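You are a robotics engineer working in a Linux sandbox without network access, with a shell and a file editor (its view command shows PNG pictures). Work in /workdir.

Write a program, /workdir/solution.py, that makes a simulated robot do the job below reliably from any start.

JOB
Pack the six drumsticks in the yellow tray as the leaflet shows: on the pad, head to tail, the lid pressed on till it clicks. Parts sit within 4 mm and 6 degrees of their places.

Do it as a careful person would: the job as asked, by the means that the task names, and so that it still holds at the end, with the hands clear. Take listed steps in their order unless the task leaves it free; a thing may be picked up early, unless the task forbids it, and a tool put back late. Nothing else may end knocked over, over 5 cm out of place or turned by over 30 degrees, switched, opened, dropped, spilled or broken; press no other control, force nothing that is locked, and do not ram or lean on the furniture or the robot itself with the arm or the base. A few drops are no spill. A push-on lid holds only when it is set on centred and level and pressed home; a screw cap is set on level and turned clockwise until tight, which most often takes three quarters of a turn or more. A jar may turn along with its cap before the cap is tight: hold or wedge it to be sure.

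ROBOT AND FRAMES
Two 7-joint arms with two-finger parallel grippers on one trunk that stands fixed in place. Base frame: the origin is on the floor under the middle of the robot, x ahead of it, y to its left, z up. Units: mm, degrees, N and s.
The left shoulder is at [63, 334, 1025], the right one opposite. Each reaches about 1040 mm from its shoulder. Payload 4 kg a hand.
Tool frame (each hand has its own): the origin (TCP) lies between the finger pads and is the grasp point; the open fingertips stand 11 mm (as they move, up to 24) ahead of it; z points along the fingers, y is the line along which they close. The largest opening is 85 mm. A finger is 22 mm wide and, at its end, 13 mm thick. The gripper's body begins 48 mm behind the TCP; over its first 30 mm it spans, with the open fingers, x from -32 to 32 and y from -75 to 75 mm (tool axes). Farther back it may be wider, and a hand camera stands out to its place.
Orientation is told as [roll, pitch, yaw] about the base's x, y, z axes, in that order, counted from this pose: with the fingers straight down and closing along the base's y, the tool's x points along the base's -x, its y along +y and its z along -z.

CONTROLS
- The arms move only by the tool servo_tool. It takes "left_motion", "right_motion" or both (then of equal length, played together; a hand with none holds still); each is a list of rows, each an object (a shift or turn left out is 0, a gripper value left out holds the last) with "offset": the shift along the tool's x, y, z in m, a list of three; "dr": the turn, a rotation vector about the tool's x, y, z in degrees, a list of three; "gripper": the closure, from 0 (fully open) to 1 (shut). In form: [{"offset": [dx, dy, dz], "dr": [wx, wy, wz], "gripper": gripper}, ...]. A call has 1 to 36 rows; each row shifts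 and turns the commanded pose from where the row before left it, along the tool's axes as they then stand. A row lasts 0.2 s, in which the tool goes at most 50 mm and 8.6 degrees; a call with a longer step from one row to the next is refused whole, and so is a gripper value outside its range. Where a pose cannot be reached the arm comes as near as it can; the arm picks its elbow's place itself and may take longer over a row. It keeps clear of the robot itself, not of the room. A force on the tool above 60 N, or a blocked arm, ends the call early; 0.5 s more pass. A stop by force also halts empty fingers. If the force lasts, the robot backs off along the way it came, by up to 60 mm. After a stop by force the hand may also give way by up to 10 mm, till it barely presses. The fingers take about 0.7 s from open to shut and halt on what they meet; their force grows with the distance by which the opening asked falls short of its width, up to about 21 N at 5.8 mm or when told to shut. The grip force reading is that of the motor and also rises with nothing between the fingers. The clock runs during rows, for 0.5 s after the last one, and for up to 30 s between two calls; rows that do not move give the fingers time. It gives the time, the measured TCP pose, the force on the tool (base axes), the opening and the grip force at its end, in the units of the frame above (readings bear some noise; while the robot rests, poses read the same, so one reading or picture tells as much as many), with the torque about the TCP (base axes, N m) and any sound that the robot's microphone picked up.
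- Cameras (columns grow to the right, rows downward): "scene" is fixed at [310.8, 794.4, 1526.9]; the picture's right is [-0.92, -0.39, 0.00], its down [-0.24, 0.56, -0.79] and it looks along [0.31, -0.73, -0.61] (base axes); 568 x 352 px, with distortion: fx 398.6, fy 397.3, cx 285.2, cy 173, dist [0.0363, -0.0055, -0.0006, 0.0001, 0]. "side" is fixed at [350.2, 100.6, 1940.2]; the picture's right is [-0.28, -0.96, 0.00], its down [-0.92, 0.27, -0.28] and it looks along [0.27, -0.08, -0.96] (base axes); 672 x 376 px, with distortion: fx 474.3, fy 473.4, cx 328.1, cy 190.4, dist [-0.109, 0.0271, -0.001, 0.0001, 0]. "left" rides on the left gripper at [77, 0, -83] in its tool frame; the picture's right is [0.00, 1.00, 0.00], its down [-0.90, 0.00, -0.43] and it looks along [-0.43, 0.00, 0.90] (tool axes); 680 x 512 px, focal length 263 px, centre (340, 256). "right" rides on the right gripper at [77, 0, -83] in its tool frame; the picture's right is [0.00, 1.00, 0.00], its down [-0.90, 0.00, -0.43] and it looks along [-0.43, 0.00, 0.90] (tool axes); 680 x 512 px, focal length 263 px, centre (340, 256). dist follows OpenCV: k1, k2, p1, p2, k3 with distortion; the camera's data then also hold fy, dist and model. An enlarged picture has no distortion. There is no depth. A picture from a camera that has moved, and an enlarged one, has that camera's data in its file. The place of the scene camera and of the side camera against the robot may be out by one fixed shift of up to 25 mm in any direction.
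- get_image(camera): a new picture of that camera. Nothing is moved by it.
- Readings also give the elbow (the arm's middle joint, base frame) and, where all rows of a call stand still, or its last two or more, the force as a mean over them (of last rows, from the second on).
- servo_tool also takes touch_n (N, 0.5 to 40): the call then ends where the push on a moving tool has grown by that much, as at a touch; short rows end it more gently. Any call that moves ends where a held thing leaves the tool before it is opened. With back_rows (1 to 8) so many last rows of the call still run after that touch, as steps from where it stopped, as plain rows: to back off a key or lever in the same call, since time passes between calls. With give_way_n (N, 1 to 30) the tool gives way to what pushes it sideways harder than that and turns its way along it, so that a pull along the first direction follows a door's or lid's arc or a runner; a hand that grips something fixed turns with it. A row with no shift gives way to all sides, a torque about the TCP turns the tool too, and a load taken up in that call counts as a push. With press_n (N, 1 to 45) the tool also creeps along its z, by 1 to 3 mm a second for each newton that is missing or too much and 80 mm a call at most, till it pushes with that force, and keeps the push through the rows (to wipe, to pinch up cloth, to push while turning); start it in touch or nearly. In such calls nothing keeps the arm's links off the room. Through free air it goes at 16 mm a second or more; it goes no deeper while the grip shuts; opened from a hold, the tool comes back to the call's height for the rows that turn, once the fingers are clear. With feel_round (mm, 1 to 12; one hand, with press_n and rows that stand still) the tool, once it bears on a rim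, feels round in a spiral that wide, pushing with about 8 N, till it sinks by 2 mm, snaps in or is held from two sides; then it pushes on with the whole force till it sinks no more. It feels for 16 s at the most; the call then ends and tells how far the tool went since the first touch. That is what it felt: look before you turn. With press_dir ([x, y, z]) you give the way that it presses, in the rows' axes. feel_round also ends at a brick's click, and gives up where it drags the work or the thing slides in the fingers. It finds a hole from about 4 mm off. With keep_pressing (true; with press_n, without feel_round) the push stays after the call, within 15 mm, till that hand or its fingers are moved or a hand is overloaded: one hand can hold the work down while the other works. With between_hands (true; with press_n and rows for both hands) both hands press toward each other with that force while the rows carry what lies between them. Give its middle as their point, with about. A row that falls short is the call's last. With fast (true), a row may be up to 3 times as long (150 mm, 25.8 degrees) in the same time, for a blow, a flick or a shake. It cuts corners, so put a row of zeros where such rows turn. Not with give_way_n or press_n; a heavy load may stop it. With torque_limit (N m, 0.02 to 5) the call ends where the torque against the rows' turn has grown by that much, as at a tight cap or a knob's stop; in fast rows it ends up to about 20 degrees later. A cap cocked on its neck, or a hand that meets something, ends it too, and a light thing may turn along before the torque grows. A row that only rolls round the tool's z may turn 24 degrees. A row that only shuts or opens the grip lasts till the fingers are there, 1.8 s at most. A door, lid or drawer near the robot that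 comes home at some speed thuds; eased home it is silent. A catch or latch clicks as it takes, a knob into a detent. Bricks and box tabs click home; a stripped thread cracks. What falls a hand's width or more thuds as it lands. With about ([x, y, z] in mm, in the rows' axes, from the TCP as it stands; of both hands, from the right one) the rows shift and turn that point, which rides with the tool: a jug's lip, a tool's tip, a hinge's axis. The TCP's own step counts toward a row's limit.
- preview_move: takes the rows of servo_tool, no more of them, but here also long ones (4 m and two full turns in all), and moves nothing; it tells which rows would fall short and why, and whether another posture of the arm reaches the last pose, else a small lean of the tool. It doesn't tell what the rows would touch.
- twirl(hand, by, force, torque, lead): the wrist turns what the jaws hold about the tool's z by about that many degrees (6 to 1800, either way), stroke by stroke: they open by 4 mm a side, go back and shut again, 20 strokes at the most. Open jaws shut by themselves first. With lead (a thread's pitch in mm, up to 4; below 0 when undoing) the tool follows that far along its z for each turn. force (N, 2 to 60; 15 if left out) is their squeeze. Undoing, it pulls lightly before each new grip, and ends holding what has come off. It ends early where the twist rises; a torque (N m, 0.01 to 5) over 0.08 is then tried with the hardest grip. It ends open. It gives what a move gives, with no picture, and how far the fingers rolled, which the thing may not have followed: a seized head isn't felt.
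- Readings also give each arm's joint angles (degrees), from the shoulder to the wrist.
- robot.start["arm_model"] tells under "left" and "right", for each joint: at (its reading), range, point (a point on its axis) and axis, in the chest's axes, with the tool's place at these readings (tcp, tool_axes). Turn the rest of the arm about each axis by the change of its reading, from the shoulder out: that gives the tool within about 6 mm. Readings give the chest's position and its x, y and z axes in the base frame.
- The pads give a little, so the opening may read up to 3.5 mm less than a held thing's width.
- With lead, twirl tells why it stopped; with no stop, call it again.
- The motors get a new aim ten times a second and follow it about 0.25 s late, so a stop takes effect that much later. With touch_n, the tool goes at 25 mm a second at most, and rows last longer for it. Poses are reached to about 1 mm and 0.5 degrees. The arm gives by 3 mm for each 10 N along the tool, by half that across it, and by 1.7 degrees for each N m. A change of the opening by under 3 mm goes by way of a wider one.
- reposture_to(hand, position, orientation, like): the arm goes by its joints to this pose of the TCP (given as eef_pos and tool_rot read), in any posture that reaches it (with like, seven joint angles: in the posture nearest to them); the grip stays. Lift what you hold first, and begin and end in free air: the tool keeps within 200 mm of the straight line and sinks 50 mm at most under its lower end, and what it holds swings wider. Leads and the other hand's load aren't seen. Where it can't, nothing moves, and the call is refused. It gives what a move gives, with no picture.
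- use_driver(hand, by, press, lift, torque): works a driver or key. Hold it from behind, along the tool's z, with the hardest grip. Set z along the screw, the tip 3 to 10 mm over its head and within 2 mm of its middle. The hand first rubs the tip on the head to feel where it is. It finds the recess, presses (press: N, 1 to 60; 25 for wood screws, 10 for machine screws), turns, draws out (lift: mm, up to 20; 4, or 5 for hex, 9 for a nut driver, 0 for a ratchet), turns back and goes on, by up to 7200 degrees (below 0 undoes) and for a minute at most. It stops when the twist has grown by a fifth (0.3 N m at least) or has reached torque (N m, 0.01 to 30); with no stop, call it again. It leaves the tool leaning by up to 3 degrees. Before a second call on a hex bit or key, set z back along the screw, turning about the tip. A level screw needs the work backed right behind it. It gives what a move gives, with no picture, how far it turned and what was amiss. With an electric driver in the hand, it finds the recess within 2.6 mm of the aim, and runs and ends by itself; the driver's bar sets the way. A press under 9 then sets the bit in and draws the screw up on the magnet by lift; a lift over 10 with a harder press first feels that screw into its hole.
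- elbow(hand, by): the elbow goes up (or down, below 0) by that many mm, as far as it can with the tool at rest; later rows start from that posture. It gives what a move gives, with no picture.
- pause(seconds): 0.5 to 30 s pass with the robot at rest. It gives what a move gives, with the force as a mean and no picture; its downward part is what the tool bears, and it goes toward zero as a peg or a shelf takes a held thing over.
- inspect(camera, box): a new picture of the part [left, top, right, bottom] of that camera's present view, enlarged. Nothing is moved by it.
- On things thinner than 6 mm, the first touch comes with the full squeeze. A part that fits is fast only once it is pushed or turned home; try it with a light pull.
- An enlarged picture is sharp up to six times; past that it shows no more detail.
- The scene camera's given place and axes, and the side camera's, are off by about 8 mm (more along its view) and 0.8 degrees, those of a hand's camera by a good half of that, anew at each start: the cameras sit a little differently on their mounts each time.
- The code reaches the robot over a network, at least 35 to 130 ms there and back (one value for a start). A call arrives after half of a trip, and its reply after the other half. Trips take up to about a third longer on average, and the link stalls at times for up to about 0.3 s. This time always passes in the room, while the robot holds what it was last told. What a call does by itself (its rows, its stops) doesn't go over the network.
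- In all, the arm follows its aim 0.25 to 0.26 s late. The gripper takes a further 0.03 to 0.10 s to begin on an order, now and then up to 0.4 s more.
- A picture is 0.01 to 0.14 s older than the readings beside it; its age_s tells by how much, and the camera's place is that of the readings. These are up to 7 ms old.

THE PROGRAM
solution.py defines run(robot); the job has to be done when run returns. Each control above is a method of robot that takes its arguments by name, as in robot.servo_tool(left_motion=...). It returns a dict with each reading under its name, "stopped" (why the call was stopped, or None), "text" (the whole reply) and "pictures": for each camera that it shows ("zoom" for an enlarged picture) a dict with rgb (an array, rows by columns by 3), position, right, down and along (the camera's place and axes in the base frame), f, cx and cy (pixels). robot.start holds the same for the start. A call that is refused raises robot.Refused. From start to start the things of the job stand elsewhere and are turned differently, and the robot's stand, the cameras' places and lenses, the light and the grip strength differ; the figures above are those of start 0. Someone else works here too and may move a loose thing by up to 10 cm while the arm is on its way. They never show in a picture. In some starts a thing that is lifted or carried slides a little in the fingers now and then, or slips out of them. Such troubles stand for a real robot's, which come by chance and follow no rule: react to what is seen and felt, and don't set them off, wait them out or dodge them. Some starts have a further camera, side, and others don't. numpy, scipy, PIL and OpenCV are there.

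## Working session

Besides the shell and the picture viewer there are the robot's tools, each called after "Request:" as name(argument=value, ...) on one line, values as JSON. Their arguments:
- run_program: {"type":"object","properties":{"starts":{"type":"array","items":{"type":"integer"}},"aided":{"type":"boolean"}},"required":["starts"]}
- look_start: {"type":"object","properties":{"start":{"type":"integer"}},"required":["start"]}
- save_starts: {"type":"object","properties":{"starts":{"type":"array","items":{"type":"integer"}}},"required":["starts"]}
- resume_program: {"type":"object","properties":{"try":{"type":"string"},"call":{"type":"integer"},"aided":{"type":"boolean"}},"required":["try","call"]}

Start 0 reads:
time: 0.0
left_eef_pos: [362.1, 101.8, 1139.2]
left_tool_rot: [0.0, 0.0, 0.0]
left_ft_force: [-0.9, -0.1, 0.6]
left_torque: [-0.02, 0.01, -0.03]
left_gripper_width: 85.3
left_grip_force: 0.1
left_joint angles: [36.5, 8.8, -0.4, 79.7, 0.0, 91.5, 143.1]
left_elbow: [116.8, 296.6, 1439.7]
right_eef_pos: [396.5, -233.1, 1153.2]
right_tool_rot: [0.0, -0.1, 0.0]
right_ft_force: [0.0, 0.0, 0.0]
right_torque: [-0.03, 0.01, -0.01]
right_gripper_width: 85.5
right_grip_force: 0.0
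right_joint angles: [-40.2, 15.8, -75.0, 80.2, 15.3, 95.3, 147.2]
right_elbow: [134.9, -407.4, 1431.1]
chest position: [0.1, -0.1, 1024.8]
chest axes: [[1.0, 0.0, 0.0], [0.0, 1.0, 0.0], [0.0, 0.0, 1.0]]
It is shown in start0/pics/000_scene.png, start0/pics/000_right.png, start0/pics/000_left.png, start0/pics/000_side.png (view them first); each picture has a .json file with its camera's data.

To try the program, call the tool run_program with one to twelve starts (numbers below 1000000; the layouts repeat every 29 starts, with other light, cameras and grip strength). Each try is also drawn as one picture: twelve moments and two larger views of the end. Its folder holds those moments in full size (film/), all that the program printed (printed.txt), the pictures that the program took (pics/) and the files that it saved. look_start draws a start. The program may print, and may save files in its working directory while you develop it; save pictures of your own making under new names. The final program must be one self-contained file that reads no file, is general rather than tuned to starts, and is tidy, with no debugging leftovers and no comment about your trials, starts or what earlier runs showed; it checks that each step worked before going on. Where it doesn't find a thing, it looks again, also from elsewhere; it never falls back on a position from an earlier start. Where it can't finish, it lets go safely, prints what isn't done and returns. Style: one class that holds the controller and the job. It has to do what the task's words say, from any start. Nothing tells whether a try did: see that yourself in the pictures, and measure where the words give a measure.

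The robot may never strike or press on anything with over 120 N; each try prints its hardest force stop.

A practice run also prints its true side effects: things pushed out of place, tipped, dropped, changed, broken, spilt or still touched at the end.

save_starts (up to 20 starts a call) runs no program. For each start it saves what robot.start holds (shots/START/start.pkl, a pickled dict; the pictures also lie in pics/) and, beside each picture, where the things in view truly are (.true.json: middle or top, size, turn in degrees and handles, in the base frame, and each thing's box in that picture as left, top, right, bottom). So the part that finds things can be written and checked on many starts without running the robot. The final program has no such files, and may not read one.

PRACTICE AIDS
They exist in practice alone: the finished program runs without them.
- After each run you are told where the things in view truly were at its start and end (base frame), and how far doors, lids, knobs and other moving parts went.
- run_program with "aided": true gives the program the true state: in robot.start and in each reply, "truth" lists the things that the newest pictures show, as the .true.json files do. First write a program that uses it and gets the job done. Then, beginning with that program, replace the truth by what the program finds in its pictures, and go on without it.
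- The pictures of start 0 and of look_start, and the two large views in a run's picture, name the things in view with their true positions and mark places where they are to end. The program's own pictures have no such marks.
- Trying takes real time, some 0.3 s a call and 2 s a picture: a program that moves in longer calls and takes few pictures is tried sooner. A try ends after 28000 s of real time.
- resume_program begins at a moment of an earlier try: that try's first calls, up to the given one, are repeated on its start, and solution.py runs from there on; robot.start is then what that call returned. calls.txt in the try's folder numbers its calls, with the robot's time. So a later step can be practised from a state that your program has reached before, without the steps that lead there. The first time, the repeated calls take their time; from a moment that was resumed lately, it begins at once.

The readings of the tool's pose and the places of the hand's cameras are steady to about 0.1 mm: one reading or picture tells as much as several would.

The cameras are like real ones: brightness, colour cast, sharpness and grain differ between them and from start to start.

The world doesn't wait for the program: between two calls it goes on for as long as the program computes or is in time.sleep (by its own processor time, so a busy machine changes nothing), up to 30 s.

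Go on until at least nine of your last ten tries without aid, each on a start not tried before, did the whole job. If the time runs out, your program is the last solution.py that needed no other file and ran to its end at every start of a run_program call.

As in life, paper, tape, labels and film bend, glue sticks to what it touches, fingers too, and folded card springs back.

```bash
cd /workdir; ls -laR . | head -50; cat start0/pics/*.json; nproc; free -g; python3 -V; pip list 2>/dev/null
```

```text
.:
total 16
drwxr-xr-x  4 agent agent 4096 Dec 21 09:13 .
drwxr-xr-x 22 root  root  4096 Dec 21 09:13 ..
drwxr-xr-x  2 agent agent 4096 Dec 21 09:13 pics
drwxr-xr-x  3 agent agent 4096 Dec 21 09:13 start0

./pics:
total 8
drwxr-xr-x 2 agent agent 4096 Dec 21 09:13 .
drwxr-xr-x 4 agent agent 4096 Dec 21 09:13 ..

./start0:
total 12
drwxr-xr-x 3 agent agent 4096 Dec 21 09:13 .
drwxr-xr-x 4 agent agent 4096 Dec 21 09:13 ..
drwxr-xr-x 2 agent agent 4096 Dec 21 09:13 pics

./start0/pics:
total 1560
drwxr-xr-x 2 agent agent   4096 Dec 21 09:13 .
drwxr-xr-x 3 agent agent   4096 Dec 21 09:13 ..
-rw-r--r-- 1 agent agent    194 Jan  1  1970 000_left.json
-rw-r--r-- 1 agent agent 420919 Jan  1  1970 000_left.png
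-rw-r--r-- 1 agent agent    194 Jan  1  1970 000_right.json
-rw-r--r-- 1 agent agent 425391 Jan  1  1970 000_right.png
-rw-r--r-- 1 agent agent    275 Jan  1  1970 000_scene.json
-rw-r--r-- 1 agent agent 323446 Jan  1  1970 000_scene.png
-rw-r--r-- 1 agent agent    271 Jan  1  1970 000_side.json
-rw-r--r-- 1 agent agent 398222 Jan  1  1970 000_side.png
{"position": [285.8, 102.3, 1222.9], "right": [0.0007, 1.0, 0.0002], "down": [0.9031, -0.0007, 0.4296], "along": [0.4296, -0.0001, -0.9031], "f": 262.6, "cx": 340.0, "cy": 256.0, "age_s": 0.043}{"position": [318.8, -233.0, 1235.4], "right": [0.0006, 1.0, 0.0017], "down": [0.9029, -0.0013, 0.4299], "along": [0.4299, 0.0012, -0.9029], "f": 262.6, "cx": 340.0, "cy": 256.0, "age_s": 0.046}{"position": [310.8, 794.4, 1526.9], "right": [-0.9188, -0.3947, 0.0], "down": [-0.2405, 0.5598, -0.7929], "along": [0.313, -0.7286, -0.6093], "f": 398.6, "cx": 285.2, "cy": 173.0, "fy": 397.3, "dist": [0.0363, -0.0055, -0.0006, 0.0001, 0], "model": "radial", "age_s": 0.026}{"position": [350.2, 100.6, 1940.2], "right": [-0.2812, -0.9596, 0.0], "down": [-0.9214, 0.27, -0.2793], "along": [0.268, -0.0786, -0.9602], "f": 474.3, "cx": 328.1, "cy": 190.4, "fy": 473.4, "dist": [-0.109, 0.0271, -0.001, 0.0001, 0], "model": "radial", "age_s": 0.029}2
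               total        used        free      shared  buff/cache   available
Mem:               3           0           3           0           0           3
Swap:              0           0           0
Python 3.13.15
```

View /workdir/start0/pics/000_scene.png

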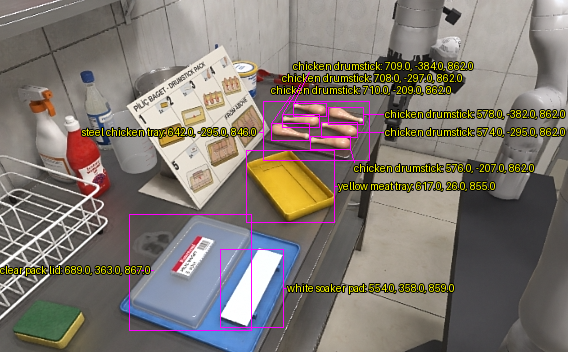

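View /workdir/start0/pics/000_right.png

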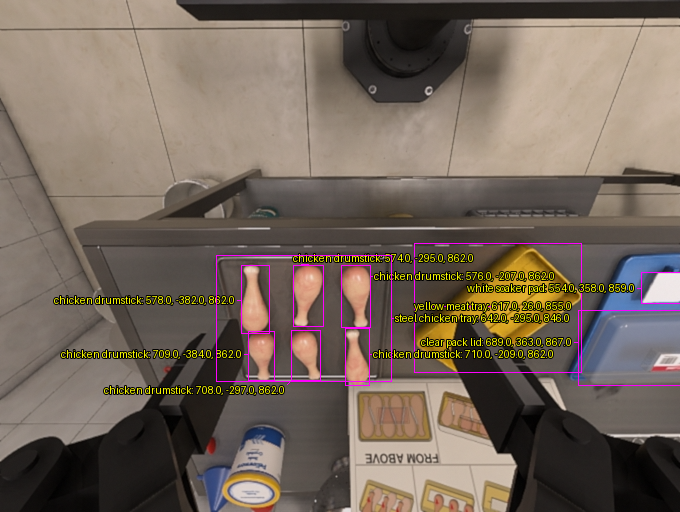

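View /workdir/start0/pics/000_left.png

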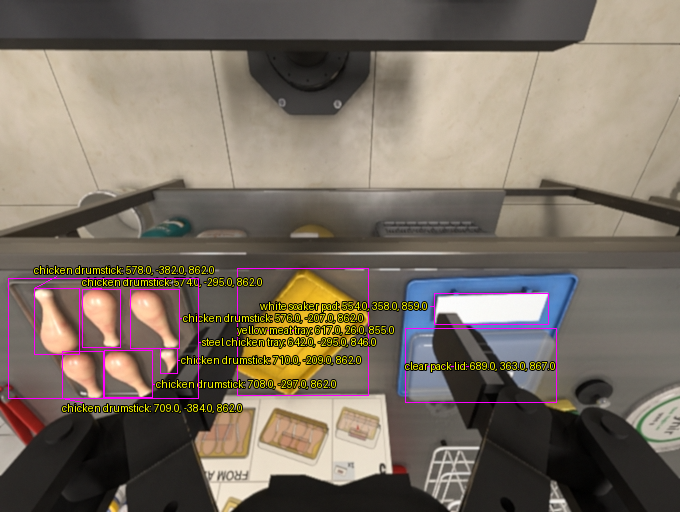

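View /workdir/start0/pics/000_side.png

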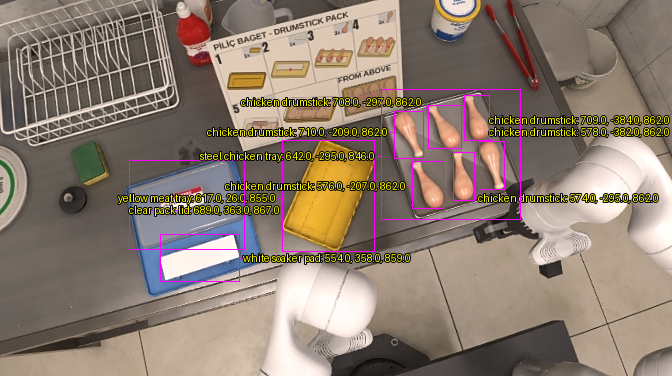

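Request:
save_starts(starts=[0,1,2,3,4,5,6,7,8,9,10,11,12,13,14,15,16,17,18,19])

```text
shots/0: start.pkl, pics/000_scene.true.json, pics/000_right.true.json, pics/000_left.true.json, pics/000_side.true.json
shots/1: start.pkl, pics/000_scene.true.json, pics/000_right.true.json, pics/000_left.true.json, pics/000_side.true.json
shots/2: start.pkl, pics/000_scene.true.json, pics/000_right.true.json, pics/000_left.true.json, pics/000_side.true.json
shots/3: start.pkl, pics/000_scene.true.json, pics/000_right.true.json, pics/000_left.true.json, pics/000_side.true.json
shots/4: start.pkl, pics/000_scene.true.json, pics/000_right.true.json, pics/000_left.true.json, pics/000_side.true.json
shots/5: start.pkl, pics/000_scene.true.json, pics/000_right.true.json, pics/000_left.true.json, pics/000_side.true.json
shots/6: start.pkl, pics/000_scene.true.json, pics/000_right.true.json, pics/000_left.true.json, pics/000_side.true.json
shots/7: start.pkl, pics/000_scene.true.json, pics/000_right.true.json, pics/000_left.true.json, pics/000_side.true.json
shots/8: start.pkl, pics/000_scene.true.json, pics/000_right.true.json, pics/000_left.true.json, pics/000_side.true.json
shots/9: start.pkl, pics/000_scene.true.json, pics/000_right.true.json, pics/000_left.true.json, pics/000_side.true.json
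shots/10: start.pkl, pics/000_scene.true.json, pics/000_right.true.json, pics/000_left.true.json, pics/000_side.true.json
shots/11: start.pkl, pics/000_scene.true.json, pics/000_right.true.json, pics/000_left.true.json, pics/000_side.true.json
shots/12: start.pkl, pics/000_scene.true.json, pics/000_right.true.json, pics/000_left.true.json, pics/000_side.true.json
shots/13: start.pkl, pics/000_scene.true.json, pics/000_right.true.json, pics/000_left.true.json, pics/000_side.true.json
shots/14: start.pkl, pics/000_scene.true.json, pics/000_right.true.json, pics/000_left.true.json, pics/000_side.true.json
shots/15: start.pkl, pics/000_scene.true.json, pics/000_right.true.json, pics/000_left.true.json, pics/000_side.true.json
shots/16: start.pkl, pics/000_scene.true.json, pics/000_right.true.json, pics/000_left.true.json, pics/000_side.true.json
shots/17: start.pkl, pics/000_scene.true.json, pics/000_right.true.json, pics/000_left.true.json, pics/000_side.true.json
shots/18: start.pkl, pics/000_scene.true.json, pics/000_right.true.json, pics/000_left.true.json, pics/000_side.true.json
shots/19: start.pkl, pics/000_scene.true.json, pics/000_right.true.json, pics/000_left.true.json, pics/000_side.true.json
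```

```bash
cd /workdir; ls -R shots | head -40; cat shots/0/pics/*side*.true.json; python3 -c "
import numpy, scipy, cv2, PIL; print(numpy.__version__, scipy.__version__, cv2.__version__, PIL.__version__)
import matplotlib"
```

```text
shots:
0
1
10
11
12
13
14
15
16
17
18
19
2
3
4
5
6
7
8
9

shots/0:
pics
start.pkl

shots/0/pics:
000_left.json
000_left.png
000_left.true.json
000_right.json
000_right.png
000_right.true.json
000_scene.json
000_scene.png
000_scene.true.json
000_side.json
000_side.png
000_side.true.json

{"time_s": 0.0, "things": [{"name": "yellow meat tray", "centre": [617.0, 26.0, 855.0], "size": [242.0, 144.0, 30.0], "yaw": -38.0, "tilt": 0, "foot_top_z": [840.0, 870.0], "box": [282, 140, 374, 251]}, {"name": "white soaker pad", "centre": [554.0, 358.0, 859.0], "size": [180.0, 56.0, 3.0], "yaw": -88.0, "tilt": 0, "foot_top_z": [858.0, 861.0], "box": [160, 234, 239, 281]}, {"name": "chicken drumstick", "centre": [576.0, -207.0, 862.0], "size": [125.0, 46.0, 36.0], "yaw": 7.0, "tilt": 0, "foot_top_z": [844.0, 880.0], "box": [412, 161, 443, 208]}, {"name": "chicken drumstick", "centre": [574.0, -295.0, 862.0], "size": [125.0, 46.0, 36.0], "yaw": -12.0, "tilt": 0, "foot_top_z": [844.0, 880.0], "box": [453, 152, 474, 200]}, {"name": "chicken drumstick", "centre": [578.0, -382.0, 862.0], "size": [125.0, 46.0, 36.0], "yaw": 176.0, "tilt": 0, "foot_top_z": [844.0, 880.0], "box": [479, 141, 504, 189]}, {"name": "chicken drumstick", "centre": [710.0, -209.0, 862.0], "size": [125.0, 46.0, 36.0], "yaw": -174.0, "tilt": 0, "foot_top_z": [844.0, 880.0], "box": [394, 111, 423, 158]}, {"name": "chicken drumstick", "centre": [708.0, -297.0, 862.0], "size": [125.0, 46.0, 36.0], "yaw": 9.0, "tilt": 0, "foot_top_z": [844.0, 880.0], "box": [428, 105, 461, 148]}, {"name":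 "chicken drumstick", "centre": [709.0, -384.0, 862.0], "size": [125.0, 46.0, 36.0], "yaw": -6.0, "tilt": 0, "foot_top_z": [844.0, 880.0], "box": [464, 95, 489, 140]}, {"name": "clear pack lid", "centre": [689.0, 363.0, 867.0], "size": [250.0, 152.0, 47.0], "yaw": -88.0, "tilt": 0, "foot_top_z": [844.0, 891.0], "box": [129, 160, 244, 249]}, {"name": "steel chicken tray", "centre": [642.0, -295.0, 846.0], "size": [280.0, 280.0, 12.0], "yaw": -90.0, "tilt": 0, "foot_top_z": [840.0, 852.0], "box": [381, 89, 520, 219]}]}2.3.5 1.16.1 4.12.0 12.3.0Traceback (most recent call last):
  File "<string>", line 3, in <module>
    import matplotlib
ModuleNotFoundError: No module named 'matplotlib'
```

Request:
save_starts(starts=[20,21,22,23,24,25,26,27,28,29,30,31])

```text
shots/20: start.pkl, pics/000_scene.true.json, pics/000_right.true.json, pics/000_left.true.json, pics/000_side.true.json
shots/21: start.pkl, pics/000_scene.true.json, pics/000_right.true.json, pics/000_left.true.json, pics/000_side.true.json
shots/22: start.pkl, pics/000_scene.true.json, pics/000_right.true.json, pics/000_left.true.json, pics/000_side.true.json
shots/23: start.pkl, pics/000_scene.true.json, pics/000_right.true.json, pics/000_left.true.json, pics/000_side.true.json
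shots/24: start.pkl, pics/000_scene.true.json, pics/000_right.true.json, pics/000_left.true.json, pics/000_side.true.json
shots/25: start.pkl, pics/000_scene.true.json, pics/000_right.true.json, pics/000_left.true.json, pics/000_side.true.json
shots/26: start.pkl, pics/000_scene.true.json, pics/000_right.true.json, pics/000_left.true.json, pics/000_side.true.json
shots/27: start.pkl, pics/000_scene.true.json, pics/000_right.true.json, pics/000_left.true.json, pics/000_side.true.json
shots/28: start.pkl, pics/000_scene.true.json, pics/000_right.true.json, pics/000_left.true.json, pics/000_side.true.json
shots/29: start.pkl, pics/000_scene.true.json, pics/000_right.true.json, pics/000_left.true.json, pics/000_side.true.json
shots/30: start.pkl, pics/000_scene.true.json, pics/000_right.true.json, pics/000_left.true.json, pics/000_side.true.json
shots/31: start.pkl, pics/000_scene.true.json, pics/000_right.true.json, pics/000_left.true.json, pics/000_side.true.json
```

```bash
cd /workdir; python3 -c "
import pickle,json,glob
s=pickle.load(open('shots/0/start.pkl','rb'))
for k,v in s.items():
    if k=='pictures':
        for c,p in v.items(): print(c,{a:(b if a!='rgb' else b.shape) for a,b in p.items()})
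    else: print(k,':',v)
"

```

```text
stopped : None
text : time: 0.0
left_eef_pos: [362.1, 101.8, 1139.2]
left_tool_rot: [0.0, 0.0, 0.0]
left_ft_force: [-0.9, -0.1, 0.6]
left_torque: [-0.02, 0.01, -0.03]
left_gripper_width: 85.3
left_grip_force: 0.1
left_joint angles: [36.5, 8.8, -0.4, 79.7, 0.0, 91.5, 143.1]
left_elbow: [116.8, 296.6, 1439.7]
right_eef_pos: [396.5, -233.1, 1153.2]
right_tool_rot: [0.0, -0.1, 0.0]
right_ft_force: [0.0, 0.0, 0.0]
right_torque: [-0.03, 0.01, -0.01]
right_gripper_width: 85.5
right_grip_force: 0.0
right_joint angles: [-40.2, 15.8, -75.0, 80.2, 15.3, 95.3, 147.2]
right_elbow: [134.9, -407.4, 1431.1]
chest position: [0.1, -0.1, 1024.8]
chest axes: [[1.0, 0.0, 0.0], [0.0, 1.0, 0.0], [0.0, 0.0, 1.0]]
time : 0.0
left_eef_pos : [362.1, 101.8, 1139.2]
left_tool_rot : [0.0, 0.0, 0.0]
left_ft_force : [-0.9, -0.1, 0.6]
left_torque : [-0.02, 0.01, -0.03]
left_gripper_width : 85.3
left_grip_force : 0.1
left_joint angles : [36.5, 8.8, -0.4, 79.7, 0.0, 91.5, 143.1]
left_elbow : [116.8, 296.6, 1439.7]
right_eef_pos : [396.5, -233.1, 1153.2]
right_tool_rot : [0.0, -0.1, 0.0]
right_ft_force : [0.0, 0.0, 0.0]
right_torque : [-0.03, 0.01, -0.01]
right_gripper_width : 85.5
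right_grip_force : 0.0
right_joint angles : [-40.2, 15.8, -75.0, 80.2, 15.3, 95.3, 147.2]
right_elbow : [134.9, -407.4, 1431.1]
chest position : [0.1, -0.1, 1024.8]
chest axes : [[1.0, 0.0, 0.0], [0.0, 1.0, 0.0], [0.0, 0.0, 1.0]]
scene {'position': array([ 310.8,  794.4, 1526.9]), 'right': array([-0.9188, -0.3947,  0.    ]), 'down': array([-0.2405,  0.5598, -0.7929]), 'along': array([ 0.313 , -0.7286, -0.6093]), 'f': 398.6, 'cx': 285.2, 'cy': 173.0, 'fy': 397.3, 'dist': array([ 0.0363, -0.0055, -0.0006,  0.0001,  0.    ]), 'model': 'radial', 'age_s': 0.026, 'rgb': (352, 568, 3)}
right {'position': array([ 318.8, -233. , 1235.4]), 'right': array([6.0e-04, 1.0e+00, 1.7e-03]), 'down': array([ 0.9029, -0.0013,  0.4299]), 'along': array([ 0.4299,  0.0012, -0.9029]), 'f': 262.6, 'cx': 340.0, 'cy': 256.0, 'age_s': 0.046, 'rgb': (512, 680, 3)}
left {'position': array([ 285.8,  102.3, 1222.9]), 'right': array([7.e-04, 1.e+00, 2.e-04]), 'down': array([ 9.031e-01, -7.000e-04,  4.296e-01]), 'along': array([ 4.296e-01, -1.000e-04, -9.031e-01]), 'f': 262.6, 'cx': 340.0, 'cy': 256.0, 'age_s': 0.043, 'rgb': (512, 680, 3)}
side {'position': array([ 350.2,  100.6, 1940.2]), 'right': array([-0.2812, -0.9596,  0.    ]), 'down': array([-0.9214,  0.27  , -0.2793]), 'along': array([ 0.268 , -0.0786, -0.9602]), 'f': 474.3, 'cx': 328.1, 'cy': 190.4, 'fy': 473.4, 'dist': array([-1.09e-01,  2.71e-02, -1.00e-03,  1.00e-04,  0.00e+00]), 'model': 'radial', 'age_s': 0.029, 'rgb': (376, 672, 3)}
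arm_model : {'left': {'at': [36.53, 8.77, -0.37, 79.72, 0.05, 91.48, 143.13], 'range': [[-175.0, 175.0], [-126.0, 126.0], [-175.0, 175.0], [2.0, 145.0], [-175.0, 175.0], [-117.0, 117.0], [-175.0, 175.0]], 'point': [[60.0, 330.0, -128.4], [63.2, 334.3, 0.0], [92.8, 320.4, 207.9], [114.7, 296.2, 415.9], [277.5, 166.0, 421.4], [362.1, 102.3, 424.2], [362.1, 102.1, 256.7]], 'axis': [[0.0, 0.0, -1.0], [0.5953, 0.8035, 0.0], [0.1225, -0.0907, 0.9883], [0.6003, 0.7998, -0.001], [0.7995, -0.6001, 0.0265], [0.6003, 0.7998, -0.0001], [0.0005, -0.0005, -1.0]], 'slides': [False, False, False, False, False, False, False], 'tcp': [362.1, 102.0, 114.7], 'tool_axes': [[-1.0, 0.0004, -0.0005], [0.0004, 1.0, -0.0005], [0.0005, -0.0005, -1.0]]}, 'right': {'at': [-40.18, 15.83, -74.99, 80.19, 15.34, 95.35, 147.23], 'range': [[-175.0, 175.0], [-126.0, 126.0], [-175.0, 175.0], [2.0, 145.0], [-175.0, 175.0], [-117.0, 117.0], [-175.0, 175.0]], 'point': [[60.0, -330.0, -128.4], [56.5, -334.1, 0.0], [96.3, -376.0, 202.4], [136.6, -408.0, 406.5], [307.7, -290.6, 427.8], [396.3, -233.4, 437.8], [396.3, -233.1, 270.3]], 'axis': [[0.0, 0.0, 1.0], [0.6452, 0.764, 0.0], [-0.2084, 0.176, -0.9621], [-0.5428, 0.7975, 0.2635], [-0.8372, -0.5387, -0.0942], [-0.5411, 0.8409, 0.0], [-0.0009, -0.0006, 1.0]], 'slides': [False, False, False, False, False, False, False], 'tcp': [396.5, -233.0, 128.3], 'tool_axes': [[-1.0, 0.0002, -0.0009], [0.0002, 1.0, 0.0006], [0.0009, 0.0006, -1.0]]}}
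```

```bash
cd /workdir; python3 -c "
import pickle,json,glob
for i in range(32):
    s=pickle.load(open(f'shots/{i}/start.pkl','rb'))
    T={}
    for f in sorted(glob.glob(f'shots/{i}/pics/*.true.json')):
        for t in json.load(open(f))['things']:
            T[(t['name'],tuple(t['centre']))]=t
    print('==',i,list(s['pictures']),s['left_eef_pos'],s['right_eef_pos'],s['left_tool_rot'],s['right_tool_rot'],s['chest position'], s['pictures']['scene']['position'])
    for t in T.values():
        if 'drum' not in t['name']: print('   ',t['name'],t['centre'],t['size'],t['yaw'],t['tilt'],t['foot_top_z'])
    print('    drum',[(t['centre'][:2],t['yaw']) for t in T.values() if 'drum' in t['name']], set(tuple(t['size']) for t in T.values() if 'drum' in t['name']))
" | sed 's/\.0\b//g'

```

```text
== 0 ['scene', 'right', 'left', 'side'] [362.1, 101.8, 1139.2] [396.5, -233.1, 1153.2] [0, 0, 0] [0, -0.1, 0] [0.1, -0.1, 1024.8] [ 310.8  794.4 1526.9]
    yellow meat tray [617, 26, 855] [242, 144, 30] -38 0 [840, 870]
    white soaker pad [554, 358, 859] [180, 56, 3] -88 0 [858, 861]
    clear pack lid [689, 363, 867] [250, 152, 47] -88 0 [844, 891]
    steel chicken tray [642, -295, 846] [280, 280, 12] -90 0 [840, 852]
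    drum [([576, -207], 7), ([574, -295], -12), ([578, -382], 176), ([710, -209], -174), ([708, -297], 9), ([709, -384], -6)] {(125, 46, 36)}
== 1 ['scene', 'right', 'left', 'side'] [436.1, 145.8, 1081.7] [330.2, -180.2, 1187.8] [0, 0, 0] [0, 0, 0] [0.1, -0.1, 1024.8] [ 307.9 -683.5 1643.1]
    yellow meat tray [630, 102, 855] [242, 144, 30] 119 0 [840, 870]
    white soaker pad [557, 425, 859] [180, 56, 3] -90 0 [858, 861]
    clear pack lid [692, 425, 867] [250, 152, 47] -90 0 [844, 891]
    blue parts tray [642, 425, 849] [280, 280, 18] -90 0 [840, 858]
    drum [([592, -414], -33), ([574, -195], -12), ([578, -282], 176), ([710, -109], -174), ([708, -197], 9), ([709, -284], -6)] {(125, 46, 36)}
== 2 ['scene', 'right', 'left', 'side'] [344.8, 150, 1162.8] [420.2, -186.5, 1147.5] [0, 0, 0] [0, 0, 0] [-0.2, -0, 1024.8] [  43.2  930.3 1801.7]
    yellow meat tray [718, 96, 855] [242, 144, 30] 85 0 [840, 870]
    white soaker pad [607, 375, 859] [180, 56, 3] -90 0 [858, 861]
    clear pack lid [742, 375, 867] [250, 152, 47] -90 0 [844, 891]
    steel chicken tray [692, -245, 846] [280, 280, 12] -90 0 [840, 852]
    drum [([626, -157], 7), ([624, -245], -12), ([628, -332], 176), ([760, -159], -174), ([758, -247], 9), ([759, -423], 15)] {(125, 46, 36)}
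== 3 ['scene', 'right', 'left', 'side'] [438.8, 137, 1128.5] [437.3, -322.7, 1103.1] [0, 0, 0] [0, 0, 0] [-0, 0.2, 1024.7] [-238.2 -936.9 2267.2]
    yellow meat tray [631, 29, 855] [242, 144, 30] 134 0 [840, 870]
    white soaker pad [557, 325, 859] [180, 56, 3] -90 0 [858, 861]
    clear pack lid [692, 325, 867] [250, 152, 47] -90 0 [844, 891]
    steel chicken tray [642, -295, 846] [280, 280, 12] -90 0 [840, 852]
    blue parts tray [642, 325, 849] [280, 280, 18] -90 0 [840, 858]
    drum [([561, -279], 135), ([543, -504], -170), ([578, -382], 176), ([710, -209], -174), ([708, -297], 9), ([709, -384], -6)] {(125, 46, 36)}
== 4 ['scene', 'right', 'left', 'side'] [436.2, 146.1, 1105.5] [467.7, -276.8, 1079.3] [0, 0, 0] [0, 0, 0] [-0.1, 0, 1024.8] [ 864.3 -629.  1594.4]
    yellow meat tray [573, -17, 855] [242, 144, 30] -91 0 [840, 870]
    white soaker pad [553, 313, 859] [180, 56, 3] -88 0 [858, 861]
    clear pack lid [687, 317, 867] [250, 152, 47] -88 0 [844, 891]
    steel chicken tray [642, -295, 846] [280, 280, 12] -90 0 [840, 852]
    blue parts tray [637, 316, 849] [280, 280, 18] -88 0 [840, 858]
    drum [([576, -207], 7), ([574, -295], -12), ([578, -382], 176), ([710, -209], -174), ([708, -297], 9), ([709, -384], -6)] {(125, 46, 36)}
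== 5 ['scene', 'right', 'left', 'side'] [369.4, 69.2, 1138] [477.6, -259, 1083.9] [0, 0, 0] [0, -0.1, 0] [-0, -0.2, 1024.9] [ 354.5  641.2 1674.1]
    yellow meat tray [576, 8, 855] [242, 144, 30] 99 0 [840, 870]
    white soaker pad [557, 325, 859] [180, 56, 3] -90 0 [858, 861]
    clear pack lid [692, 325, 867] [250, 152, 47] -90 0 [844, 891]
    steel chicken tray [642, -295, 846] [280, 280, 12] -90 0 [840, 852]
    drum [([576, -207], 7), ([574, -295], -12), ([578, -382], 176), ([710, -209], -174), ([708, -297], 9), ([709, -384], -6)] {(125, 46, 36)}
== 6 ['scene', 'right', 'left', 'side'] [423.7, 178.5, 1150.4] [366.1, -86.6, 1161.3] [0, 0, 0] [0, -0.1, 0] [0.1, -0.1, 1024.9] [1122.2 -338.9 1708.8]
    yellow meat tray [591, 130, 855] [242, 144, 30] 168 0 [840, 870]
    white soaker pad [557, 425, 859] [180, 56, 3] -90 0 [858, 861]
    clear pack lid [692, 425, 867] [250, 152, 47] -90 0 [844, 891]
    steel chicken tray [642, -195, 846] [280, 280, 12] -90 0 [840, 852]
    blue parts tray [642, 425, 849] [280, 280, 18] -90 0 [840, 858]
    drum [([576, -107], 7), ([574, -195], -12), ([578, -282], 176), ([711, -192], -81), ([630, -15], 173), ([596, -403], -17)] {(125, 46, 36)}
== 7 ['scene', 'right', 'left', 'side'] [415.9, 196.5, 1125] [415.5, -197.1, 1113] [-0.1, -0.1, 0] [0, 0, 0] [0.2, -0.1, 1024.9] [ 199.6 -715.1 1997.6]
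    yellow meat tray [596, 95, 855] [242, 144, 30] -2 0 [840, 870]
    white soaker pad [557, 475, 859] [180, 56, 3] -90 0 [858, 861]
    clear pack lid [692, 475, 867] [250, 152, 47] -90 0 [844, 891]
    steel chicken tray [642, -145, 846] [280, 280, 12] -90 0 [840, 852]
    drum [([568, -109], -55), ([558, -353], 175), ([578, -232], 176), ([710, -59], -174), ([716, -161], -5), ([709, -234], -6)] {(125, 46, 36)}
== 8 ['scene', 'right', 'left', 'side'] [430.3, 161.8, 1144.8] [403.1, -221, 1112] [0, 0, 0] [0, 0, 0] [0, -0, 1024.7] [ 332.  -664.3 1514.8]
    yellow meat tray [656, 5, 855] [242, 144, 30] 3 0 [840, 870]
    white soaker pad [607, 375, 859] [180, 56, 3] -90 0 [858, 861]
    clear pack lid [742, 375, 867] [250, 152, 47] -90 0 [844, 891]
    steel chicken tray [692, -245, 846] [280, 280, 12] -90 0 [840, 852]
    drum [([626, -157], 7), ([624, -245], -12), ([628, -332], 176), ([760, -159], -174), ([758, -247], 9), ([759, -334], -6)] {(125, 46, 36)}
== 9 ['scene', 'right', 'left', 'side'] [369.1, 72, 1143.3] [378.5, -261.7, 1164.2] [0, 0, 0] [0, -0.1, 0] [0, 0.1, 1024.7] [ -82.3 -950.7 2318.1]
    yellow meat tray [631, 15, 855] [242, 144, 30] 19 0 [840, 870]
    white soaker pad [557, 325, 859] [180, 56, 3] -90 0 [858, 861]
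    clear pack lid [692, 325, 867] [250, 152, 47] -90 0 [844, 891]
    steel chicken tray [642, -295, 846] [280, 280, 12] -90 0 [840, 852]
    drum [([576, -207], 7), ([556, -308], 32), ([671, -468], -7), ([710, -209], -174), ([708, -297], 9), ([709, -384], -6)] {(125, 46, 36)}
== 10 ['scene', 'right', 'left', 'side'] [417.8, 191.4, 1132.5] [409.3, -209.9, 1164.7] [-0.1, -0.1, 0] [0, 0, 0] [-0.1, 0, 1024.8] [ 291.4  815.  1581.9]
    yellow meat tray [615, 46, 855] [242, 144, 30] -149 0 [840, 870]
    white soaker pad [564, 410, 859] [180, 56, 3] -86 0 [858, 861]
    clear pack lid [698, 419, 867] [250, 152, 47] -86 0 [844, 891]
    steel chicken tray [642, -245, 846] [280, 280, 12] -90 0 [840, 852]
    blue parts tray [648, 416, 849] [280, 280, 18] -86 0 [840, 858]
    drum [([576, -157], 7), ([567, -259], -177), ([578, -332], 176), ([710, -159], -174), ([708, -247], 9), ([709, -334], -6)] {(125, 46, 36)}
== 11 ['scene', 'right', 'left', 'side'] [444.7, 116.9, 1096.6] [416.8, -194.6, 1101.5] [0, 0, 0] [0.1, -0.1, 0] [-0, -0, 1024.7] [ 465.8  813.4 1563. ]
    yellow meat tray [622, 31, 855] [242, 144, 30] 1 0 [840, 870]
    white soaker pad [557, 375, 859] [180, 56, 3] -90 0 [858, 861]
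    clear pack lid [692, 375, 867] [250, 152, 47] -90 0 [844, 891]
    steel chicken tray [642, -245, 846] [280, 280, 12] -90 0 [840, 852]
    blue parts tray [642, 375, 849] [280, 280, 18] -90 0 [840, 858]
    drum [([576, -157], 7), ([574, -245], -12), ([578, -332], 176), ([710, -159], -174), ([708, -247], 9), ([623, -440], -8)] {(125, 46, 36)}
== 12 ['scene', 'right', 'left', 'side'] [449, 99.3, 1091.6] [396.1, -233.7, 1124.6] [0, 0, 0] [0, -0.1, 0] [-0, 0, 1024.8] [ 353.6  795.9 1453.8]
    yellow meat tray [607, 62, 855] [242, 144, 30] -172 0 [840, 870]
    white soaker pad [557, 325, 859] [180, 56, 3] -90 0 [858, 861]
    clear pack lid [692, 325, 867] [250, 152, 47] -90 0 [844, 891]
    steel chicken tray [642, -295, 846] [280, 280, 12] -90 0 [840, 852]
    blue parts tray [642, 325, 849] [280, 280, 18] -90 0 [840, 858]
    drum [([659, -82], 12), ([574, -295], -12), ([578, -382], 176), ([710, -209], -174), ([708, -297], 9), ([709, -384], -6)] {(125, 46, 36)}
== 13 ['scene', 'right', 'left', 'side'] [445.7, 113.3, 1096.7] [408.4, -210.8, 1118.7] [0, 0, 0] [0, 0, 0] [-0.1, 0.1, 1024.9] [ 350.7 -585.4 1680.5]
    yellow meat tray [675, -9, 855] [242, 144, 30] 28 0 [840, 870]
    white soaker pad [609, 348, 859] [180, 56, 3] -91 0 [858, 861]
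    clear pack lid [744, 346, 867] [250, 152, 47] -91 0 [844, 891]
    steel chicken tray [692, -295, 846] [280, 280, 12] -90 0 [840, 852]
    blue parts tray [694, 347, 849] [280, 280, 18] -91 0 [840, 858]
    drum [([626, -207], 7), ([624, -295], -12), ([628, -382], 176), ([760, -209], -174), ([758, -297], 9), ([759, -384], -6)] {(125, 46, 36)}
== 14 ['scene', 'right', 'left', 'side'] [443.3, 121.4, 1089] [450.3, -371.6, 1087] [0, 0, -0.1] [0, 0, 0] [0.1, 0.1, 1024.7] [ 867.3 -690.6 1581.2]
    yellow meat tray [638, 6, 855] [242, 144, 30] -171 0 [840, 870]
    white soaker pad [557, 275, 859] [180, 56, 3] -90 0 [858, 861]
    clear pack lid [692, 275, 867] [250, 152, 47] -90 0 [844, 891]
    steel chicken tray [642, -345, 846] [280, 280, 12] -90 0 [840, 852]
    blue parts tray [642, 275, 849] [280, 280, 18] -90 0 [840, 858]
    drum [([576, -257], 7), ([574, -345], -12), ([578, -432], 176), ([710, -259], -174), ([708, -347], 9), ([709, -434], -6)] {(125, 46, 36)}
== 15 ['scene', 'right', 'left', 'side'] [444.3, 117.7, 1087.9] [440.8, -317.7, 1079.3] [0, 0, -0.1] [0, 0, 0] [0.2, -0.1, 1024.7] [ 326.5  764.7 1516.9]
    yellow meat tray [633, 12, 855] [242, 144, 30] -128 0 [840, 870]
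    white soaker pad [557, 325, 859] [180, 56, 3] -90 0 [858, 861]
    clear pack lid [692, 325, 867] [250, 152, 47] -90 0 [844, 891]
    steel chicken tray [642, -295, 846] [280, 280, 12] -90 0 [840, 852]
    blue parts tray [642, 325, 849] [280, 280, 18] -90 0 [840, 858]
    drum [([576, -207], 7), ([574, -295], -12), ([578, -382], 176), ([699, -480], -173), ([708, -297], 9), ([709, -384], -6)] {(125, 46, 36)}
== 16 ['scene', 'right', 'left', 'side'] [431.3, 159.3, 1087] [407.9, -212.4, 1149.2] [0, 0, 0] [0.1, -0.1, 0] [0.1, 0.2, 1024.7] [ 718.3 -560.4 1769. ]
    yellow meat tray [641, 58, 855] [242, 144, 30] -74 0 [840, 870]
    white soaker pad [607, 375, 859] [180, 56, 3] -90 0 [858, 861]
    clear pack lid [742, 375, 867] [250, 152, 47] -90 0 [844, 891]
    blue parts tray [692, 375, 849] [280, 280, 18] -90 0 [840, 858]
    steel chicken tray [692, -245, 846] [280, 280, 12] -90 0 [840, 852]
    drum [([626, -157], 7), ([624, -245], -12), ([760, -415], -2), ([760, -159], -174), ([758, -247], 9), ([759, -334], -6)] {(125, 46, 36)}
== 17 ['scene', 'right', 'left', 'side'] [370.2, 66.9, 1136.9] [275, -602.8, 1085.2] [0, 0, 0] [0, 0, 0] [0.1, 0.2, 1024.9] [ 359.9 -839.  1673.4]
    yellow meat tray [569, 5, 855] [242, 144, 30] -87 0 [840, 870]
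    white soaker pad [554, 356, 859] [180, 56, 3] -86 0 [858, 861]
    clear pack lid [689, 366, 867] [250, 152, 47] -86 0 [844, 891]
    drum [([576, -207], 7), ([574, -295], -12), ([578, -382], 176), ([708, -80], 85), ([708, -297], 9), ([605, -510], -165)] {(125, 46, 36)}
== 18 ['scene', 'right', 'left', 'side'] [431.6, 158.3, 1083.8] [322.6, -561.1, 1172.9] [0, 0, 0] [0, 0, 0] [0.1, -0.1, 1024.9] [ 278.9 -593.6 1845.3]
    yellow meat tray [641, 125, 855] [242, 144, 30] -117 0 [840, 870]
    white soaker pad [565, 457, 859] [180, 56, 3] -83 0 [858, 861]
    clear pack lid [699, 474, 867] [250, 152, 47] -83 0 [844, 891]
    blue parts tray [649, 468, 849] [280, 280, 18] -83 0 [840, 858]
    drum [([576, -107], 7), ([574, -195], -12), ([578, -282], 176), ([710, -109], -174), ([708, -197], 9), ([709, -284], -6)] {(125, 46, 36)}
== 19 ['scene', 'right', 'left', 'side'] [360.6, 107.8, 1141.7] [410.8, -206.7, 1123] [0, 0, 0] [0.1, -0.1, 0] [-0.2, 0, 1024.9] [ 347.9  566.3 1768.3]
    yellow meat tray [632, 32, 855] [242, 144, 30] 2 0 [840, 870]
    white soaker pad [557, 325, 859] [180, 56, 3] -90 0 [858, 861]
    clear pack lid [692, 325, 867] [250, 152, 47] -90 0 [844, 891]
    steel chicken tray [642, -295, 846] [280, 280, 12] -90 0 [840, 852]
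    drum [([530, -110], 176), ([545, -226], -110), ([604, -517], -19), ([710, -209], -174), ([708, -297], 9), ([709, -384], -6)] {(125, 46, 36)}
== 20 ['scene', 'right', 'left', 'side'] [453.7, 73.8, 1099.8] [382, -256.8, 1185.8] [0, 0, 0] [0, -0.1, -0.1] [0, -0.1, 1025] [ 142.7 -753.1 1489.6]
    yellow meat tray [681, 9, 855] [242, 144, 30] 24 0 [840, 870]
    white soaker pad [607, 325, 859] [180, 56, 3] -90 0 [858, 861]
    clear pack lid [742, 325, 867] [250, 152, 47] -90 0 [844, 891]
    blue parts tray [692, 325, 849] [280, 280, 18] -90 0 [840, 858]
    drum [([626, -207], 7), ([610, -333], -144), ([716, -491], -8), ([760, -209], -174), ([758, -297], 9), ([759, -384], -6)] {(125, 46, 36)}
== 21 ['scene', 'right', 'left', 'side'] [456.4, 57, 1153.9] [473.1, -268, 1087.8] [0, 0, 0] [0, -0.1, 0] [-0, -0, 1024.8] [ 761.8 -764.8 1732.7]
    yellow meat tray [625, -40, 855] [242, 144, 30] 19 0 [840, 870]
    white soaker pad [557, 306, 859] [180, 56, 3] -86 0 [858, 861]
    clear pack lid [692, 316, 867] [250, 152, 47] -86 0 [844, 891]
    steel chicken tray [642, -345, 846] [280, 280, 12] -90 0 [840, 852]
    blue parts tray [642, 312, 849] [280, 280, 18] -86 0 [840, 858]
    drum [([576, -257], 7), ([574, -345], -12), ([578, -432], 176), ([710, -259], -174), ([708, -347], 9), ([600, -546], -49)] {(125, 46, 36)}
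== 22 ['scene', 'right', 'left', 'side'] [539.4, 65.1, 1113.7] [425.5, -338.8, 1102.6] [0, 0, 0] [0, -0.1, -0.1] [-0.1, -0.2, 1024.6] [-204.9 -958.1 2310.2]
    yellow meat tray [643, 27, 855] [242, 144, 30] -79 0 [840, 870]
    white soaker pad [607, 325, 859] [180, 56, 3] -90 0 [858, 861]
    clear pack lid [742, 325, 867] [250, 152, 47] -90 0 [844, 891]
    steel chicken tray [692, -295, 846] [280, 280, 12] -90 0 [840, 852]
    blue parts tray [692, 325, 849] [280, 280, 18] -90 0 [840, 858]
    drum [([603, -534], -39), ([624, -295], -12), ([628, -382], 176), ([760, -209], -174), ([758, -297], 9), ([759, -384], -6), ([932, -10], -90)] {(420, 193, 265), (125, 46, 36)}
== 23 ['scene', 'right', 'left', 'side'] [409.3, 209.1, 1158.1] [355.9, -121.8, 1146.3] [0, 0, 0] [0, 0, 0] [-0, 0.1, 1024.7] [ 351.8 -332.8 1766.7]
    yellow meat tray [627, 216, 855] [242, 144, 30] -12 0 [840, 870]
    white soaker pad [561, 499, 859] [180, 56, 3] -91 0 [858, 861]
    clear pack lid [696, 496, 867] [250, 152, 47] -91 0 [844, 891]
    steel chicken tray [642, -145, 846] [280, 280, 12] -90 0 [840, 852]
    drum [([674, 35], -32), ([574, -145], -12), ([578, -232], 176), ([710, -59], -174), ([708, -147], 9), ([709, -234], -6)] {(125, 46, 36)}
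== 24 ['scene', 'right', 'left', 'side'] [418.5, 190.2, 1141.5] [427, -171.4, 1103.8] [0, 0, 0] [0, 0, 0] [0.1, 0, 1024.9] [  87.3  726.2 1501.2]
    yellow meat tray [639, 57, 855] [242, 144, 30] -70 0 [840, 870]
    white soaker pad [557, 375, 859] [180, 56, 3] -90 0 [858, 861]
    clear pack lid [692, 375, 867] [250, 152, 47] -90 0 [844, 891]
    steel chicken tray [642, -245, 846] [280, 280, 12] -90 0 [840, 852]
    blue parts tray [642, 375, 849] [280, 280, 18] -90 0 [840, 858]
    drum [([576, -157], 7), ([574, -245], -12), ([578, -332], 176), ([710, -159], -174), ([708, -247], 9), ([610, -482], -35)] {(125, 46, 36)}
== 25 ['scene', 'right', 'left', 'side'] [417.1, 193.3, 1134.1] [416.4, -195.9, 1123.7] [0, 0, 0] [0.1, -0.1, 0] [-0.1, 0.1, 1024.8] [ 168.4 -856.  1809.3]
    yellow meat tray [621, 82, 855] [242, 144, 30] 23 0 [840, 870]
    white soaker pad [557, 375, 859] [180, 56, 3] -90 0 [858, 861]
    clear pack lid [692, 375, 867] [250, 152, 47] -90 0 [844, 891]
    steel chicken tray [642, -245, 846] [280, 280, 12] -90 0 [840, 852]
    blue parts tray [642, 375, 849] [280, 280, 18] -90 0 [840, 858]
    drum [([576, -157], 7), ([574, -245], -12), ([578, -332], 176), ([710, -159], -174), ([708, -247], 9), ([709, -334], -6)] {(125, 46, 36)}
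== 26 ['scene', 'right', 'left', 'side'] [412.7, 202.7, 1158.2] [333.5, -546.5, 1094.3] [0, 0, 0] [0, 0, 0] [0.2, 0.1, 1024.7] [ 312.9 -713.1 1719.7]
    yellow meat tray [667, 170, 855] [242, 144, 30] 152 0 [840, 870]
    white soaker pad [607, 475, 859] [180, 56, 3] -90 0 [858, 861]
    clear pack lid [742, 475, 867] [250, 152, 47] -90 0 [844, 891]
    drum [([626, -57], 7), ([624, -145], -12), ([628, -232], 176), ([760, -59], -174), ([758, -147], 9), ([759, -234], -6)] {(125, 46, 36)}
== 27 ['scene', 'right', 'left', 'side'] [356.6, 120.2, 1187.1] [433.2, -327.6, 1096.4] [0, 0, 0] [0, 0, 0] [-0, -0, 1024.8] [ 228.8  714.9 1575.8]
    yellow meat tray [608, 53, 855] [242, 144, 30] -4 0 [840, 870]
    white soaker pad [552, 344, 859] [180, 56, 3] -91 0 [858, 861]
    clear pack lid [687, 342, 867] [250, 152, 47] -91 0 [844, 891]
    steel chicken tray [642, -295, 846] [280, 280, 12] -90 0 [840, 852]
    drum [([576, -207], 7), ([574, -295], -12), ([591, -512], -144), ([710, -209], -174), ([708, -297], 9), ([709, -384], -6)] {(125, 46, 36)}
== 28 ['scene', 'right', 'left', 'side'] [346.8, 145.4, 1170.4] [360.7, -107.3, 1174] [0, 0, 0] [0, 0, 0] [0.1, 0, 1024.8] [ 279.4 -525.9 1783.6]
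    yellow meat tray [687, 142, 855] [242, 144, 30] -179 0 [840, 870]
    white soaker pad [607, 375, 859] [180, 56, 3] -90 0 [858, 861]
    clear pack lid [742, 375, 867] [250, 152, 47] -90 0 [844, 891]
    drum [([626, -157], 7), ([624, -245], -12), ([628, -332], 176), ([760, -159], -174), ([725, 8], -178), ([692, -462], -2)] {(125, 46, 36)}
== 29 ['scene', 'right', 'left', 'side'] [361.9, 102.8, 1161.1] [412.6, -203.2, 1129.9] [0, 0, 0] [0, 0, 0] [-0.1, 0.1, 1024.8] [ 279.   514.6 1787.7]
    yellow meat tray [617, 26, 855] [242, 144, 30] -38 0 [840, 870]
    white soaker pad [554, 358, 859] [180, 56, 3] -88 0 [858, 861]
    clear pack lid [689, 363, 867] [250, 152, 47] -88 0 [844, 891]
    steel chicken tray [642, -295, 846] [280, 280, 12] -90 0 [840, 852]
    drum [([576, -207], 7), ([574, -295], -12), ([578, -382], 176), ([710, -209], -174), ([708, -297], 9), ([709, -384], -6)] {(125, 46, 36)}
== 30 ['scene', 'right', 'left', 'side'] [441.2, 128.5, 1079.5] [398.9, -228.5, 1119.1] [0, 0, 0] [0, 0, 0] [-0.1, 0.1, 1024.7] [ 501.7  637.4 1806.3]
    yellow meat tray [630, 102, 855] [242, 144, 30] 119 0 [840, 870]
    white soaker pad [557, 425, 859] [180, 56, 3] -90 0 [858, 861]
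    clear pack lid [692, 425, 867] [250, 152, 47] -90 0 [844, 891]
    steel chicken tray [642, -195, 846] [280, 280, 12] -90 0 [840, 852]
    blue parts tray [642, 425, 849] [280, 280, 18] -90 0 [840, 858]
    drum [([592, -414], -33), ([574, -195], -12), ([578, -282], 176), ([710, -109], -174), ([708, -197], 9), ([709, -284], -6)] {(125, 46, 36)}
== 31 ['scene', 'right', 'left', 'side'] [437.9, 139.8, 1118.5] [301.6, -580.4, 1100.7] [0, 0, 0] [0, 0, 0] [-0.1, 0, 1024.8] [  141.5 -1104.6  1788.3]
    yellow meat tray [718, 96, 855] [242, 144, 30] 85 0 [840, 870]
    white soaker pad [607, 375, 859] [180, 56, 3] -90 0 [858, 861]
    clear pack lid [742, 375, 867] [250, 152, 47] -90 0 [844, 891]
    blue parts tray [692, 375, 849] [280, 280, 18] -90 0 [840, 858]
    drum [([626, -157], 7), ([624, -245], -12), ([628, -332], 176), ([760, -159], -174), ([758, -247], 9), ([759, -423], 15)] {(125, 46, 36)}
```

```bash
cd /workdir; mkdir -p view; python3 -c "
from PIL import Image
for cam in ['scene','side']:
  for p in range(2):
    M=Image.new('RGB',(4*500,4*310))
    for k in range(16):
        im=Image.open(f'shots/{p*16+k}/pics/000_{cam}.png').resize((500,310))
        M.paste(im,((k%4)*500,(k//4)*310))
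    M.save(f'view/{cam}{p}.png')
"

```

```text
(no output)
```

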